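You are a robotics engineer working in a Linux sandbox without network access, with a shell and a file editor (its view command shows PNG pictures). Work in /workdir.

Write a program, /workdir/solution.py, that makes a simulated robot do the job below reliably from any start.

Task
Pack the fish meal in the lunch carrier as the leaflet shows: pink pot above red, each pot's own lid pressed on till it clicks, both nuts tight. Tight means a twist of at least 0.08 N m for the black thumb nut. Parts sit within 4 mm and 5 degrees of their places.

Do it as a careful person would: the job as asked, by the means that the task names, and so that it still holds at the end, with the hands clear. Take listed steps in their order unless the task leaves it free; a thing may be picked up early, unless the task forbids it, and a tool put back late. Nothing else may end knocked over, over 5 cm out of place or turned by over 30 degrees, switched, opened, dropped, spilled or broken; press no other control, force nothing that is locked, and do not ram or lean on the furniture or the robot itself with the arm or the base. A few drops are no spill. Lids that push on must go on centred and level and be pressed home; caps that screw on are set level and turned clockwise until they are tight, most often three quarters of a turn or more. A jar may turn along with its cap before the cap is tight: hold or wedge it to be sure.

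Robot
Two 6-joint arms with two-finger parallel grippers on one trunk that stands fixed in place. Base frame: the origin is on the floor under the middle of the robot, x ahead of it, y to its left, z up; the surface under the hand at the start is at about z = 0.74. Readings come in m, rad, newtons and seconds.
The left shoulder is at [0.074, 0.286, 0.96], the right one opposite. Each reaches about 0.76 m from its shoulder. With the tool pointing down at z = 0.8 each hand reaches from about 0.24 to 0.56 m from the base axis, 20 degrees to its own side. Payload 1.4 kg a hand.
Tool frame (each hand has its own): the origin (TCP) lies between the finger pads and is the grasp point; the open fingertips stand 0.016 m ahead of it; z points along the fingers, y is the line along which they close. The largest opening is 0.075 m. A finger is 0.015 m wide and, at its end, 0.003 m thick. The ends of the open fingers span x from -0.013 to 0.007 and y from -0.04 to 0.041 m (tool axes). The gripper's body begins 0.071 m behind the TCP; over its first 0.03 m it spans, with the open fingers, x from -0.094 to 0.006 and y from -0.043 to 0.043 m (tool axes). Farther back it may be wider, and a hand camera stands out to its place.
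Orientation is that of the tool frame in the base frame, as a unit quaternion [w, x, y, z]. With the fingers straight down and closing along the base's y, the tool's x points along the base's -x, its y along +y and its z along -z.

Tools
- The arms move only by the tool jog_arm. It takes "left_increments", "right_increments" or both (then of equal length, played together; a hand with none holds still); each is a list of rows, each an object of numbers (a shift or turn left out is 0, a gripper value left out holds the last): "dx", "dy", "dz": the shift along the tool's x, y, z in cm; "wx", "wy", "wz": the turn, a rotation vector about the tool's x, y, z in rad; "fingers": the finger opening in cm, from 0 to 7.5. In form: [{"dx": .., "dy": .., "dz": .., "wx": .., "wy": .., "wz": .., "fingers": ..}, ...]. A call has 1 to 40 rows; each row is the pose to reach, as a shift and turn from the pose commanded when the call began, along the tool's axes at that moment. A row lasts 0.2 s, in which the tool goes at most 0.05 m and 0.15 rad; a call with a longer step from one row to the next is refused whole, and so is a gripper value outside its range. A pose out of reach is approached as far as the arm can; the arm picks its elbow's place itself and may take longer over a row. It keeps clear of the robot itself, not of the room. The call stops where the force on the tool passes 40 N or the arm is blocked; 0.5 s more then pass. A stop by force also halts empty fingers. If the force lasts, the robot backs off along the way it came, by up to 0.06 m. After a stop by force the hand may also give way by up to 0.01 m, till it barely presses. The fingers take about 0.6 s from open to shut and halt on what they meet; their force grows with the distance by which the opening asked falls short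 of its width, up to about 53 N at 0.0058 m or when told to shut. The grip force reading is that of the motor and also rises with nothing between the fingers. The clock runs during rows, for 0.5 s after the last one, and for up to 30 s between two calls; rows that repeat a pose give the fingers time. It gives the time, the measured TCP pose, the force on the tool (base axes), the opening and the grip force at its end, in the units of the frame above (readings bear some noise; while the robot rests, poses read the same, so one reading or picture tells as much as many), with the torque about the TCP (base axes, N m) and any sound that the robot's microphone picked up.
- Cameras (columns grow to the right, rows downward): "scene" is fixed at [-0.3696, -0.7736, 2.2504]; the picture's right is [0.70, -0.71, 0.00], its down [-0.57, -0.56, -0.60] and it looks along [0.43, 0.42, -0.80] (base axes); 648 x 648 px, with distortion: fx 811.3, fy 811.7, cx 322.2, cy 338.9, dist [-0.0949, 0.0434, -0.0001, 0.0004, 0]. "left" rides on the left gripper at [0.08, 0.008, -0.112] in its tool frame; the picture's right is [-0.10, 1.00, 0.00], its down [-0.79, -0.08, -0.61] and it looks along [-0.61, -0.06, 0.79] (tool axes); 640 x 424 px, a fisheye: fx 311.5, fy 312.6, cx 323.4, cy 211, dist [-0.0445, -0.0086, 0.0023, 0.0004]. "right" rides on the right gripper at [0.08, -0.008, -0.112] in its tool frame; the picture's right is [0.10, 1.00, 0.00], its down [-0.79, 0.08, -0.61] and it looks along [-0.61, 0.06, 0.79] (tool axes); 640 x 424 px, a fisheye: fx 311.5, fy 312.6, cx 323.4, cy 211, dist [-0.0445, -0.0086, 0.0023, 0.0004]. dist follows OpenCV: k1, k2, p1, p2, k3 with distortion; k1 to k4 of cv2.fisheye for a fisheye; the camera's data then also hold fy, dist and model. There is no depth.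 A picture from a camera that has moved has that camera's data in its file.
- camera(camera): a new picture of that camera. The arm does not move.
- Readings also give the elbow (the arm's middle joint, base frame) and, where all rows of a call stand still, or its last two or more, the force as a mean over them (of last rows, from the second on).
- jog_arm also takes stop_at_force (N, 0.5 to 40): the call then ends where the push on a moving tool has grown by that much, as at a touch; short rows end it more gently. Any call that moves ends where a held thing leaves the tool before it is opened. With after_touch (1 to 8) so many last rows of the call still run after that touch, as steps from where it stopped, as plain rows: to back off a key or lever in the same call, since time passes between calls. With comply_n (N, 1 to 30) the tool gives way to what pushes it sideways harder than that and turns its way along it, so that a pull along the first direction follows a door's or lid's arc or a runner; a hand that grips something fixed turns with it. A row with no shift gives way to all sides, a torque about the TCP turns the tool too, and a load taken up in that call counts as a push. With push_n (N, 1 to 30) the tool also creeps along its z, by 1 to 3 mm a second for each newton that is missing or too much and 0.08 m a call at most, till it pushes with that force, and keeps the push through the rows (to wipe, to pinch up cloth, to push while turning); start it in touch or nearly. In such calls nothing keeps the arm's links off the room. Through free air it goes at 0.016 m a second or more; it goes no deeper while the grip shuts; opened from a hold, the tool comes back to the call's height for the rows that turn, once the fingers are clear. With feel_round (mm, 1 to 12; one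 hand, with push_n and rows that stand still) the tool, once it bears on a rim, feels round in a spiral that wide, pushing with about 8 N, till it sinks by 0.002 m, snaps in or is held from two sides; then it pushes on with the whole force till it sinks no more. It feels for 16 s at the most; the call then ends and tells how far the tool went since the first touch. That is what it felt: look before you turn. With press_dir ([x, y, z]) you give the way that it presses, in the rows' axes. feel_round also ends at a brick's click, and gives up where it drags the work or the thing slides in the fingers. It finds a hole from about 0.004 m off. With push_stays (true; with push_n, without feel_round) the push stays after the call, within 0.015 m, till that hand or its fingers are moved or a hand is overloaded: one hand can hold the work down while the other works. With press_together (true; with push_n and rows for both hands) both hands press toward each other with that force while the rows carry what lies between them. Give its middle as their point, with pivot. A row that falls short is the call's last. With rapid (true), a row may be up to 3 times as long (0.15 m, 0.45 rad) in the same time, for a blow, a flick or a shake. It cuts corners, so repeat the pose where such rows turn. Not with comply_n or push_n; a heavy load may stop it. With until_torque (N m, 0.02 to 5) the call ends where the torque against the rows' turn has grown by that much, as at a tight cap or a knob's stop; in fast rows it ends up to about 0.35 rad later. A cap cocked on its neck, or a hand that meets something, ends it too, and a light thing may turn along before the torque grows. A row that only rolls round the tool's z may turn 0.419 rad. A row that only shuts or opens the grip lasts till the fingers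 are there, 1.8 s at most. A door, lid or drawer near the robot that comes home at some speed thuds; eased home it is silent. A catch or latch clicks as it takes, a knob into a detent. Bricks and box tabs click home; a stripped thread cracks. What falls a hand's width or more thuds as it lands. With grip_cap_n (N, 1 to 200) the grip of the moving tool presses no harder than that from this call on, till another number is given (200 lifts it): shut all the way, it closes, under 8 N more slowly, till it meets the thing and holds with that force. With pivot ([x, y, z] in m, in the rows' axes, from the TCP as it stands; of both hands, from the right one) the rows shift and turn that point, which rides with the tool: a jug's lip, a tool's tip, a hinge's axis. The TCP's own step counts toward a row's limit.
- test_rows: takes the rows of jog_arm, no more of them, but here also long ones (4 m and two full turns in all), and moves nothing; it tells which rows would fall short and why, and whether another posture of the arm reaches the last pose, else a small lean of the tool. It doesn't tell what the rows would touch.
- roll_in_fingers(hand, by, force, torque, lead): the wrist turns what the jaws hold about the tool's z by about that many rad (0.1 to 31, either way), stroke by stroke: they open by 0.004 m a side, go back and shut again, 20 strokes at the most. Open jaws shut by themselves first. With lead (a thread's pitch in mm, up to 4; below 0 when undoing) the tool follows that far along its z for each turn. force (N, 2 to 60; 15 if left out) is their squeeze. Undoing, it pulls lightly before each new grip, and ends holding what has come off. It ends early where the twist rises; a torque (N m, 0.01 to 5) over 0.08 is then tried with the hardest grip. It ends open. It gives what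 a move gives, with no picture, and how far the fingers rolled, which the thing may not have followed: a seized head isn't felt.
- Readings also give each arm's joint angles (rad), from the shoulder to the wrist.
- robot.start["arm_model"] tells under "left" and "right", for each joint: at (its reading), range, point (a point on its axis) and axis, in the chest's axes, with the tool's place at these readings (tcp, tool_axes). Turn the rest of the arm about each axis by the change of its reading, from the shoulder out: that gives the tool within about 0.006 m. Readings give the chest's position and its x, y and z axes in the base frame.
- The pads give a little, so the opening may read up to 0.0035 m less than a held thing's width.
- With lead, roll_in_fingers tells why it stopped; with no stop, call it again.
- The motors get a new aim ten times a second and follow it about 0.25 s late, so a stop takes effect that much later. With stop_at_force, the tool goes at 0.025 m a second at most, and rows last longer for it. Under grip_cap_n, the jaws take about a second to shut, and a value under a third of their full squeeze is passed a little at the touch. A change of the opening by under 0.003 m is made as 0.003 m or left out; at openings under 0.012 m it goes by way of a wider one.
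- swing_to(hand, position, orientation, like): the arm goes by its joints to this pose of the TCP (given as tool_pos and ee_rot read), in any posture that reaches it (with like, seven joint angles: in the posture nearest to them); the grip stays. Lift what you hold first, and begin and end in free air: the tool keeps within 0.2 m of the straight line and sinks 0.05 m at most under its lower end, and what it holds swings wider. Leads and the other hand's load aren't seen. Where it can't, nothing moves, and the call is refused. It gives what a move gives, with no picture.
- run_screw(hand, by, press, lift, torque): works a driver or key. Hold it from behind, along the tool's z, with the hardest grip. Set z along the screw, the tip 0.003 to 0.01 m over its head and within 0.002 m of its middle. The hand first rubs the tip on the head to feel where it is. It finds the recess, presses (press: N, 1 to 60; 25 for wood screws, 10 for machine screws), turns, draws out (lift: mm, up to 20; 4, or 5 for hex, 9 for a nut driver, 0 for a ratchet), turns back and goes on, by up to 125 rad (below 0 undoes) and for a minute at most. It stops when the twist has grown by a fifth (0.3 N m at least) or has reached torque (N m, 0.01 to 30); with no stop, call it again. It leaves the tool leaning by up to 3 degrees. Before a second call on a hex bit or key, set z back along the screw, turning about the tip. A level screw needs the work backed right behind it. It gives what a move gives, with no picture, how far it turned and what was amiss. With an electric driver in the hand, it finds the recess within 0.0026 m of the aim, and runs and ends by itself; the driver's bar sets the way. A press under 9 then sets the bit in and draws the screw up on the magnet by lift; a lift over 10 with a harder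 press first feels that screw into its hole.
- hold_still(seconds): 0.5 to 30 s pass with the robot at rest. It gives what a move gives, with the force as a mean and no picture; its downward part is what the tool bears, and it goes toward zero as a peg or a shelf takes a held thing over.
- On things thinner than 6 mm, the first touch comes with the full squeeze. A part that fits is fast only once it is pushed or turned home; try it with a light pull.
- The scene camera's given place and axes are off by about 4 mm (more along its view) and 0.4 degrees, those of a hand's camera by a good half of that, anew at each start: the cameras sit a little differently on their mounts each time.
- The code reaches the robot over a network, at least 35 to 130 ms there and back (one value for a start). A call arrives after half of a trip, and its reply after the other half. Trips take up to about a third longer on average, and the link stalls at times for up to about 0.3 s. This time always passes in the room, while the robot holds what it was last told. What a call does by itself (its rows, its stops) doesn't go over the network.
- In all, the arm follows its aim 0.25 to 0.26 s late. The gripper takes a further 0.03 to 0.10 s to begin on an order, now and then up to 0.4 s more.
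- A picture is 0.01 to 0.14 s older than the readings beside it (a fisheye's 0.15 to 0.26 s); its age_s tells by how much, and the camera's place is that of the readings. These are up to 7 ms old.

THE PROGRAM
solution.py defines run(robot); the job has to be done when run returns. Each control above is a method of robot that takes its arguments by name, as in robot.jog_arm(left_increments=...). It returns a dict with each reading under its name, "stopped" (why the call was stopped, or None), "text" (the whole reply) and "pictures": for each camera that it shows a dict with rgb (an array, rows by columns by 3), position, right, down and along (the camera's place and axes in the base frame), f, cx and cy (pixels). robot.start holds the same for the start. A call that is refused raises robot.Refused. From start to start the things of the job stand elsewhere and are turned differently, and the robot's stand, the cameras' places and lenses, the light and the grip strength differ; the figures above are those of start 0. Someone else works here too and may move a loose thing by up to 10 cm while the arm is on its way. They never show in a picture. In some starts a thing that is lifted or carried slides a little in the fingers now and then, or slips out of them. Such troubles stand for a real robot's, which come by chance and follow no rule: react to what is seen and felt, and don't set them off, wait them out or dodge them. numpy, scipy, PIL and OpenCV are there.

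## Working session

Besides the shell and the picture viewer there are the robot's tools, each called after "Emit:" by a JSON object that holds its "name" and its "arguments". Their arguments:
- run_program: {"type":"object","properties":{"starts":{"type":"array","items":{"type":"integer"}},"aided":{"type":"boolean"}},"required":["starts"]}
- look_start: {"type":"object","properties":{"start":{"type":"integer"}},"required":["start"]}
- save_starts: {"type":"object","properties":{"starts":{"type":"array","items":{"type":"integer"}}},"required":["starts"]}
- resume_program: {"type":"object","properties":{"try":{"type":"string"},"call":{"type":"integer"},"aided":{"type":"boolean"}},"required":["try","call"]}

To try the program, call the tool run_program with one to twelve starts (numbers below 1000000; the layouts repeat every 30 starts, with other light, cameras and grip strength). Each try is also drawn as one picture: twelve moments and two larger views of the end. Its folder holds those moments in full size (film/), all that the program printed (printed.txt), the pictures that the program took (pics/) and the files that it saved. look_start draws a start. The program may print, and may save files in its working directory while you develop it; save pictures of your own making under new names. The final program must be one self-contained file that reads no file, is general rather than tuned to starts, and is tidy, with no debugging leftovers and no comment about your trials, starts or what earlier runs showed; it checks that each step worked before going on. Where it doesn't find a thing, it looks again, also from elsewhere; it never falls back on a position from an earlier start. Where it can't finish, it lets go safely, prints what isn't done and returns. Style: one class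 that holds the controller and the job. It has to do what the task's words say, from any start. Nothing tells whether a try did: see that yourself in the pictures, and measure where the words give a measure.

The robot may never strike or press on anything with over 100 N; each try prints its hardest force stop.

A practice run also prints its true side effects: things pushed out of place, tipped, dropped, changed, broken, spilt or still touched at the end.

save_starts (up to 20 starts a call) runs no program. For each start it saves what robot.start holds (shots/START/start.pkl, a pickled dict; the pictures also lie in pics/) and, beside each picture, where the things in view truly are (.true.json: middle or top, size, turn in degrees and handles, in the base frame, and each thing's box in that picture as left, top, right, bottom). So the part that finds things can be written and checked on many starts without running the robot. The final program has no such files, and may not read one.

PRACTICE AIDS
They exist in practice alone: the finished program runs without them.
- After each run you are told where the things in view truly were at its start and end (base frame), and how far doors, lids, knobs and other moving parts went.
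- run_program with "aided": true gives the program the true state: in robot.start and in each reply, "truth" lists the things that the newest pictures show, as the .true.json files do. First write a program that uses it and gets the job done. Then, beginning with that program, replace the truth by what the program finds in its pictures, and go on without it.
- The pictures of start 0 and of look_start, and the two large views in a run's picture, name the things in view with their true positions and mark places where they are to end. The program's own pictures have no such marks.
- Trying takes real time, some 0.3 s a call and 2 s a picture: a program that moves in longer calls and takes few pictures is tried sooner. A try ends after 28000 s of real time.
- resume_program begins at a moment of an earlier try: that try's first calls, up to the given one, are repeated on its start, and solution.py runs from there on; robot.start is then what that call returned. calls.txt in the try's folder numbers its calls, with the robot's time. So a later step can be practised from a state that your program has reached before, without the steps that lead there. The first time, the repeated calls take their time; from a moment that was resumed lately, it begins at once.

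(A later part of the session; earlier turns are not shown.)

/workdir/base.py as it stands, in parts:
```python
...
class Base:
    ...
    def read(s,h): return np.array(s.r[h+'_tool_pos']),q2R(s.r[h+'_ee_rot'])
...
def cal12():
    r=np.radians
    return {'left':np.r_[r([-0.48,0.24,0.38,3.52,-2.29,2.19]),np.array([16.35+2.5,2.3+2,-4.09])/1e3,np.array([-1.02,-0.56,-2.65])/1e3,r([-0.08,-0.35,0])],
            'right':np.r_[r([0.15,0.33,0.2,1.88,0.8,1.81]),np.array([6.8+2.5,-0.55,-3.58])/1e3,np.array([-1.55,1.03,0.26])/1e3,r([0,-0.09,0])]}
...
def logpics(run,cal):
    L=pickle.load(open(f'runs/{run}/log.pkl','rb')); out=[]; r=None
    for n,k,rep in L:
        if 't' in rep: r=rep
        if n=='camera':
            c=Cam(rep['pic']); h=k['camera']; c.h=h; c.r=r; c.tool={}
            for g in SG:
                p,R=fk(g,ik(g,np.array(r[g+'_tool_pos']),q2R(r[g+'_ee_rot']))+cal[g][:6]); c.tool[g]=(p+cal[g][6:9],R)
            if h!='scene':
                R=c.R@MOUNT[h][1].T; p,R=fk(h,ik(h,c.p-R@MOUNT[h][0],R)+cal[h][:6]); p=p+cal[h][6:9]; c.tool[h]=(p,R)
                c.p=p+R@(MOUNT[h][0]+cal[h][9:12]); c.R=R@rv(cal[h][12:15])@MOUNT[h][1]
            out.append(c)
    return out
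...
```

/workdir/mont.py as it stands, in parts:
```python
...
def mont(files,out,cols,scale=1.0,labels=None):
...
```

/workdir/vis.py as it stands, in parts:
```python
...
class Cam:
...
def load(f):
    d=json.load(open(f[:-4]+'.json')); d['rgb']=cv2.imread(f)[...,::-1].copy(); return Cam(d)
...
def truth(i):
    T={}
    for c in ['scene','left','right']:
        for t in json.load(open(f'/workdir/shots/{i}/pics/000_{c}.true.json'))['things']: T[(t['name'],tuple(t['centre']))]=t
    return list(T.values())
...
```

```bash
cd /workdir; cat mont.py; ls runs/018_start2/pics | head -40; python -c "
import vis
for t in vis.truth(2): print(t)
" | cut -c1-330
```

```text
import sys, cv2, numpy as np
def mont(files,out,cols,scale=1.0,labels=None):
    ims=[cv2.imread(f) if isinstance(f,str) else f for f in files]
    ims=[cv2.resize(i,None,fx=scale,fy=scale,interpolation=cv2.INTER_AREA if scale<1 else cv2.INTER_CUBIC) for i in ims]
    h=max(i.shape[0] for i in ims); w=max(i.shape[1] for i in ims)
    rows=(len(ims)+cols-1)//cols
    M=np.zeros((rows*h,cols*w,3),np.uint8)
    for k,i in enumerate(ims):
        if labels: cv2.putText(i,str(labels[k]),(4,16),0,0.55,(0,255,255),2)
        M[k//cols*h:k//cols*h+i.shape[0],k%cols*w:k%cols*w+i.shape[1]]=i
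    cv2.imwrite(out,M)
if __name__=='__main__':
    mont(sys.argv[4:],sys.argv[1],int(sys.argv[2]),float(sys.argv[3]),[f.split('/')[-1][:-4] for f in sys.argv[4:]])
000_left.json
000_left.png
000_right.json
000_right.png
000_scene.json
000_scene.png
007_left.json
007_left.png
009_left.json
009_left.png
012_left.json
012_left.png
014_left.json
014_left.png
016_left.json
016_left.png
019_left.json
019_left.png
021_left.json
021_left.png
024_left.json
024_left.png
027_right.json
027_right.png
030_right.json
030_right.png
032_right.json
032_right.png
034_right.json
034_right.png
037_right.json
037_right.png
039_right.json
039_right.png
042_right.json
042_right.png
044_right.json
044_right.png
{'name': 'carrier frame', 'centre': [0.548, -0.025, 0.833], 'size': [0.164, 0.126, 0.187], 'yaw': 88.0, 'tilt': 0, 'foot_top_z': [0.74, 0.927], 'box': [425, 202, 559, 351]}
{'name': 'rice tier', 'centre': [0.558, 0.376, 0.769], 'size': [0.162, 0.122, 0.05], 'yaw': -46.0, 'tilt': 0, 'foot_top_z': [0.744, 0.794], 'box': [584, 221, 633, 279]}
{'name': 'cup tier', 'centre': [0.555, 0.234, 0.769], 'size': [0.162, 0.122, 0.05], 'yaw': -46.0, 'tilt': 0, 'foot_top_z': [0.744, 0.794], 'box': [546, 217, 607, 283]}
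{'name': 'cup tier', 'centre': [0.398, 0.379, 0.769], 'size': [0.162, 0.122, 0.05], 'yaw': -46.0, 'tilt': 0, 'foot_top_z': [0.744, 0.794], 'box': [615, 151, 654, 222]}
{'name': 'red dip pot', 'centre': [0.607, -0.303, 0.76], 'size': [0.048, 0.048, 0.032], 'yaw': -90.0, 'tilt': 0, 'foot_top_z': [0.744, 0.776], 'box': [275, 244, 308, 281]}
{'name': 'yellow dip pot', 'centre': [0.76, -0.256, 0.756], 'size': [0.048, 0.048, 0.032], 'yaw': -172.0, 'tilt': 0, 'foot_top_z': [0.74, 0.772], 'box': [306, 303, 331, 330]}
{'name': 'pink dip pot', 'centre': [0.562, -0.369, 0.76], 'size': [0.048, 0.048, 0.032], 'yaw': -90.0, 'tilt': 0, 'foot_top_z': [0.744, 0.776], 'box': [240, 219, 265, 257]}
{'name': 'green dip pot', 'centre': [0.609, -0.238, 0.76], 'size': [0.048, 0.048, 0.032], 'yaw': -5.0, 'tilt': 0, 'foot_top_z': [0.744, 0.776], 'box': [319, 248, 351, 284]}
{'name': 'round carrier cover', 'centre': [0.395, 0.237, 0.754], 'size': [0.123, 0.123, 0.021], 'yaw': -91.0, 'tilt': 0, 'foot_top_z': [0.744, 0.765], 'box': [580, 134, 627, 204]}
{'name': 'carrier handle', 'centre': [0.377, -0.23, 0.765], 'size': [0.166, 0.022, 0.043], 'yaw': -90.0, 'tilt': 0, 'foot_top_z': [0.744, 0.787], 'box': [283, 101, 430, 138]}
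{'name': 'red dip lid', 'centre': [0.467, -0.236, 0.749], 'size': [0.054, 0.054, 0.01], 'yaw': -90.0, 'tilt': 0, 'foot_top_z': [0.744, 0.754], 'box': [323, 163, 366, 203]}
{'name': 'yellow dip lid', 'centre': [0.48, -0.383, 0.749], 'size': [0.054, 0.054, 0.01], 'yaw': -134.0, 'tilt': 0, 'foot_top_z': [0.744, 0.754], 'box': [212, 165, 253, 200]}
{'name': 'pink dip lid', 'centre': [0.512, -0.17, 0.749], 'size': [0.054, 0.054, 0.01], 'yaw': -90.0, 'tilt': 0, 'foot_top_z': [0.744, 0.754], 'box': [370, 196, 393, 230]}
{'name': 'green dip lid', 'centre': [0.512, -0.303, 0.749], 'size': [0.054, 0.054, 0.01], 'yaw': -90.0, 'tilt': 0, 'foot_top_z': [0.744, 0.754], 'box': [272, 190, 312, 225]}
{'name': 'black thumb nut', 'centre': [0.633, -0.399, 0.751], 'size': [0.026, 0.026, 0.015], 'yaw': 118.0, 'tilt': 0, 'foot_top_z': [0.744, 0.759]}
{'name': 'black thumb nut', 'centre': [0.539, -0.224, 0.751], 'size': [0.026, 0.026, 0.015], 'yaw': 174.0, 'tilt': 0, 'foot_top_z': [0.744, 0.759], 'box': [340, 221, 358, 237]}
```

```bash
cd /workdir; python mont.py tmp/a.png 3 0.8 runs/018_start2/pics/0[2-4][0-9]_right.png; python mont.py tmp/b.png 3 0.8 runs/018_start2/pics/0{07,09,12,14,16,19,21,24}_left.png
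```

```text
(no output)
```

View /workdir/tmp/a.png

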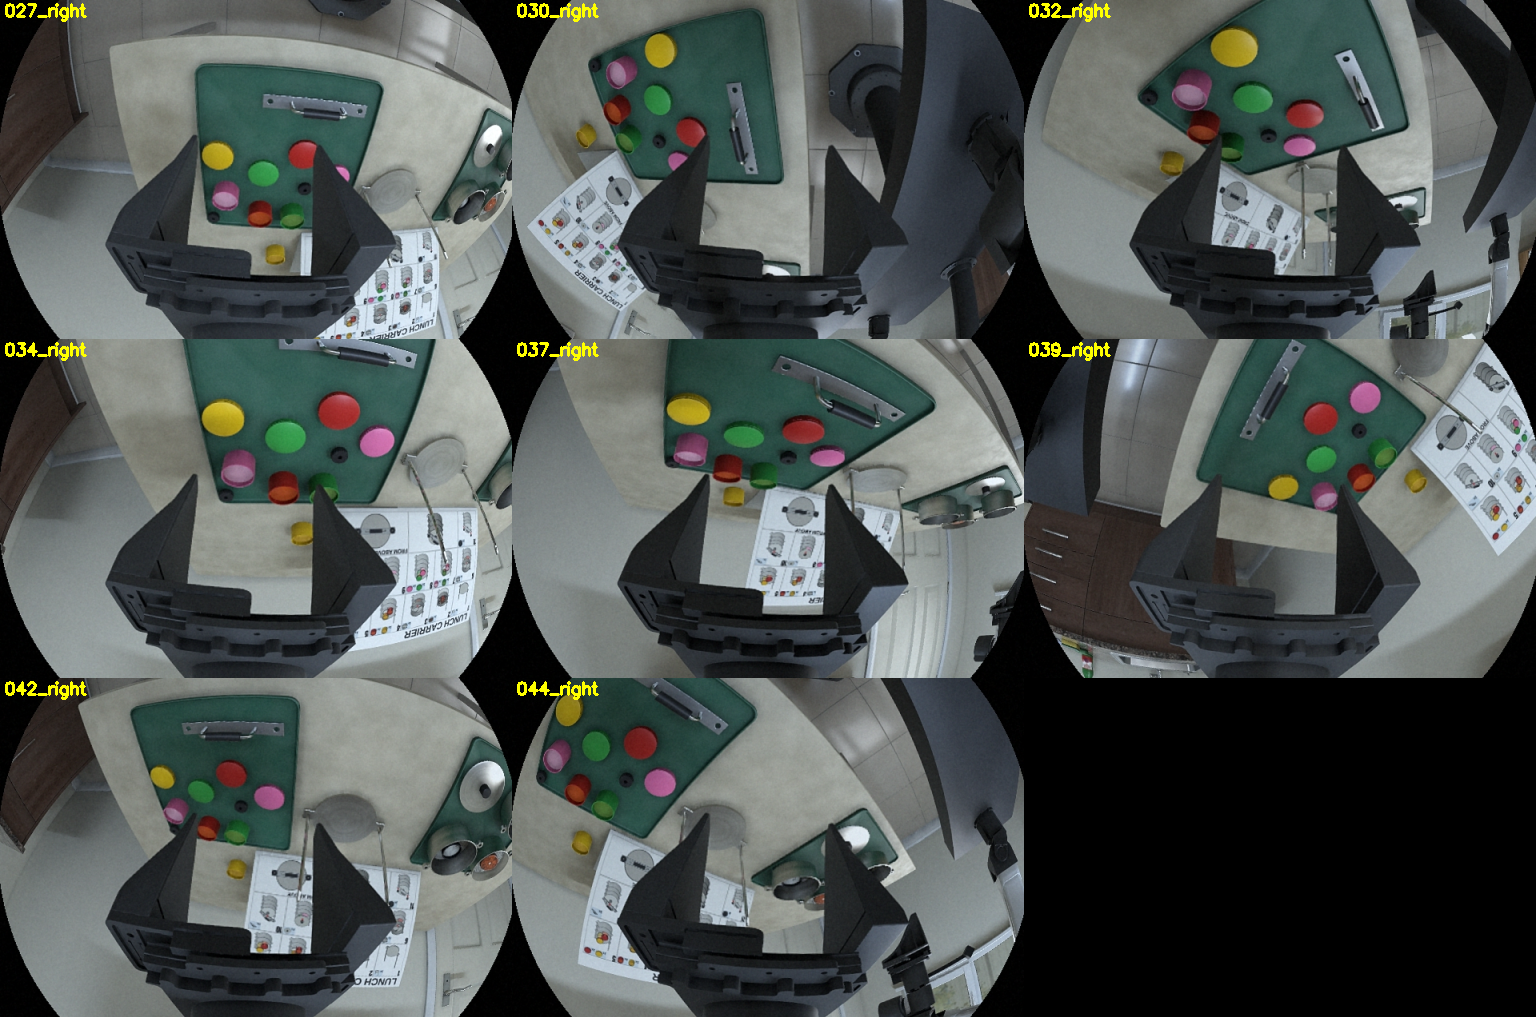

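View /workdir/tmp/b.png

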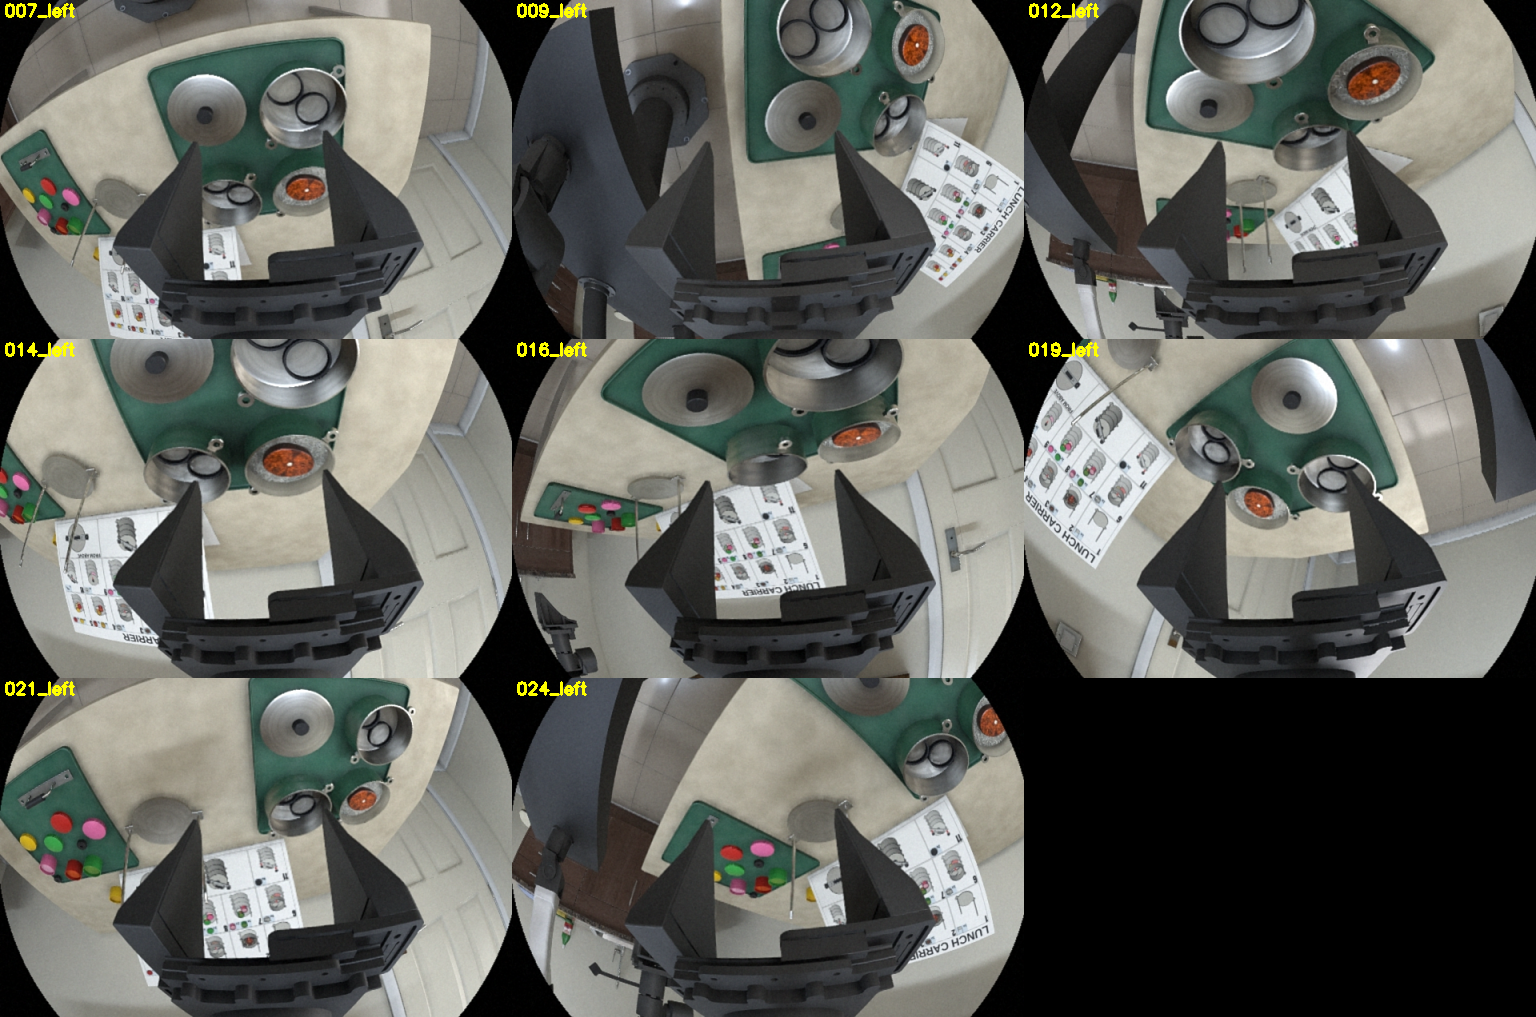

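```bash
cd /workdir; python - <<'E'
import glob,cv2
from mont import mont
F=[];L=[]
for s in [1,5,6,7,9,11,14,15,18,0,12,2]:
    f=sorted(glob.glob(f'runs/018_start{s}/pics/*_right.png'))[-2]; F.append(cv2.imread(f)[:330,60:620]); L.append(s)
mont(F,'tmp/a.png',4,0.7,L)
E
```

```text
(no output)
```

View /workdir/tmp/a.png

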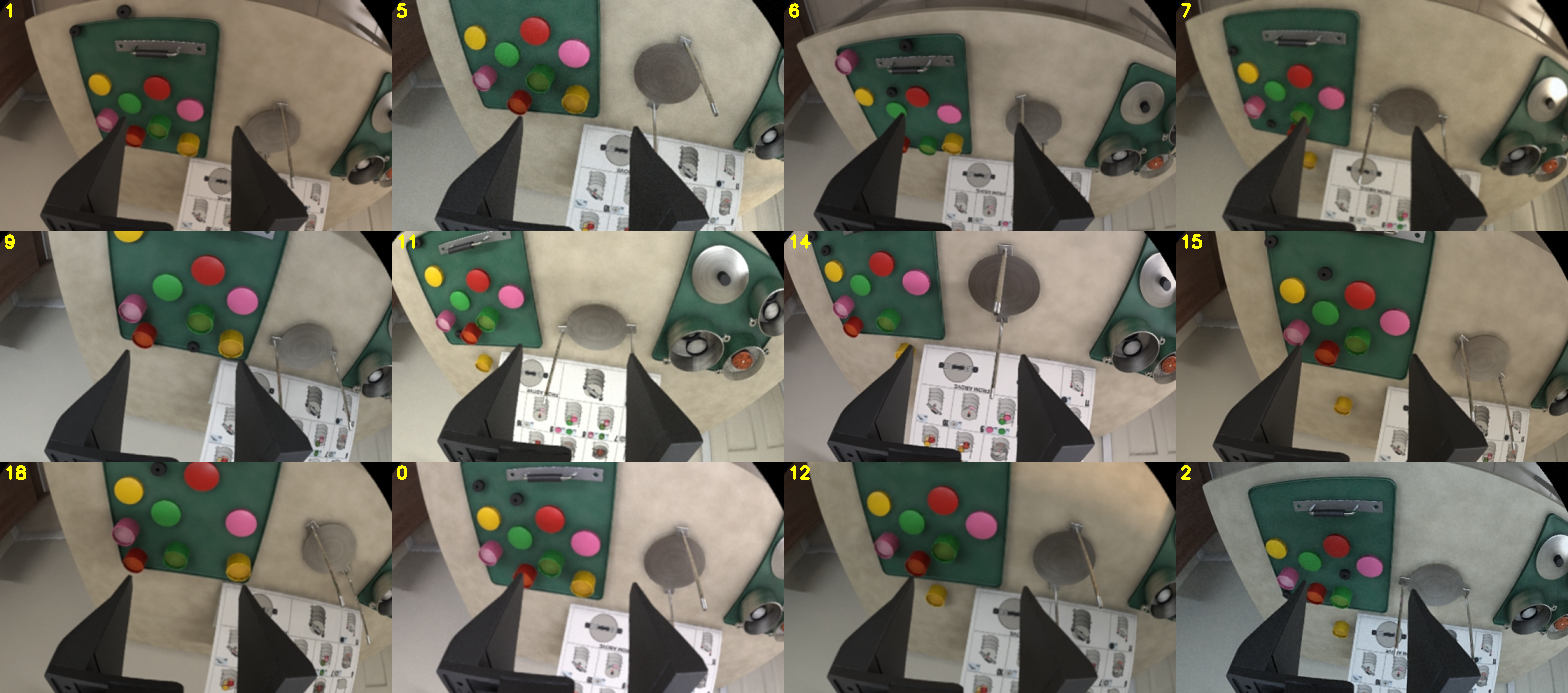

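```bash
cd /workdir; python - <<'E'
from base import *
import glob
for run in sorted(glob.glob('runs/0*_start12/log.pkl')):
    n=run.split('/')[1]
    if n[:3] in('005','018','003','004'): continue
    try: P=logpics(n,cal12())
    except Exception as e: print(n,e); continue
    print(n,' '.join('%d%s:%.0f/%.0f'%(i,c.h[0],c.r[c.h+'_gripper_width']*1e3,c.tool[c.h][0][2]*1e3) for i,c in enumerate(P) if c.h!='scene'))
L=pickle.load(open('runs/012_start12/log.pkl','rb'))
print([ (n,list(r.keys())) for n,k,r in L if n=='camera'][0])
E
```

```text
007_start12 0l:75/1100 1l:75/1100 2l:75/1100 3l:75/1100 4l:75/1100 5l:75/1100 6r:30/981 7r:30/904 8r:6/904 9r:6/906 11r:6/906 12r:30/976
008_start12 0l:20/860 1l:20/790 2l:3/835 3l:3/978
009_start12 0l:18/881 1l:3/844 2l:3/945 3l:3/942 4r:30/960 5r:30/950 6r:30/880 7l:3/928 8r:30/959 9l:14/964 10l:18/878 11l:0/849 12l:0/944
010_start12 0l:18/838 1l:18/790 2l:2/856 3l:2/986 4l:2/945 5l:2/941 6l:2/844 7l:14/969 8r:62/861 9r:62/773 10r:47/829 11r:47/923 12r:47/887 13r:47/846 14r:54/899 15r:62/861 16r:62/780 17r:47/833 18r:47/922 19r:47/890 20r:47/847 21r:54/903 22r:68/862 23r:68/761 24r:52/817 25r:52/925 26r:52/872 27r:52/851
011_start12 0r:59/925 1r:68/861 2r:68/760 3r:52/817 4r:52/925 5r:52/871 6r:52/851 7r:59/886 8l:18/840 9l:18/790 10l:2/858 11l:2/988 12l:2/945
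012_start12 'NoneType' object is not subscriptable
013_start12 
015_start12 0r:0/950 1r:0/906 2r:0/932 3r:0/906 4r:0/935 5l:40/862 6l:40/768 7l:23/825 8l:23/967 9l:23/962 10l:23/926 11r:0/972 12l:40/968 13r:40/860 14r:40/786 15r:13/853 16r:13/991 17l:0/979
016_start12 0l:0/980 1r:13/991 2l:0/980 3r:13/973 4l:0/980 5r:13/948 6l:0/980 7r:35/1001 8l:0/980 9r:42/861 10r:42/765 11r:25/824 12r:25/969 13l:0/980 14r:25/955 15l:0/980 16r:25/939 17l:0/980 18r:34/943 19r:34/943 20r:34/943
017_start12 'NoneType' object is not subscriptable
('camera', ['stopped', 'text', 'taken', 'truth', 'pic'])
```

```bash
cd /workdir; python - <<'E'
import re
s=open('base.py').read()
s=s.replace("        if n=='camera':\n            c=Cam(rep['pic']); h=k['camera']; c.h=h; c.r=r;","        if n=='camera' and r is not None:\n            c=Cam(rep['pic']); h=k['camera']; c.h=h; c.r=r; c.truth=rep.get('truth',[]);")
open('base.py','w').write(s)
from base import *
from mont import mont
G={n:logpics(n+'_start12',cal12()) for n in ['009','010','011','012','015','016','017']}
for n in ('012','017'): print(n,' '.join('%d%s:%.0f/%.0f'%(i,c.h[0],c.r[c.h+'_gripper_width']*1e3,c.tool[c.h][0][2]*1e3) for i,c in enumerate(G[n]) if c.h!='scene'))
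S=[('010',5),('009',3),('010',12),('011',5)]
mont([G[n][i].rgb[:290,70:570,::-1].copy() for n,i in S],'tmp/a.png',2,1.6)
S=[('015',10),('016',3),('016',14),('010',15)]
mont([G[n][i].rgb[:290,70:570,::-1].copy() for n,i in S],'tmp/b.png',2,1.6)
E
```

```text
012 0l:2/937 1l:2/886 2l:14/975 3r:62/859 4r:62/780 5r:46/834 6r:46/969 7r:46/936 8r:46/893 9r:54/951 10r:62/861 11r:62/780 12r:46/834 13r:46/969 14r:46/935 15r:46/893 16r:54/951 17r:68/862 18r:68/760 19r:53/815 20r:53/970 21r:53/918 22r:53/901 23r:59/936 24r:68/858 25r:68/760 26r:53/815 27r:53/966 28r:53/916 29r:53/897 30r:59/934 31l:40/860 32l:40/786 33l:0/836 34l:0/952 35l:0/969
017 0r:36/932 1r:36/931 2r:36/928
```

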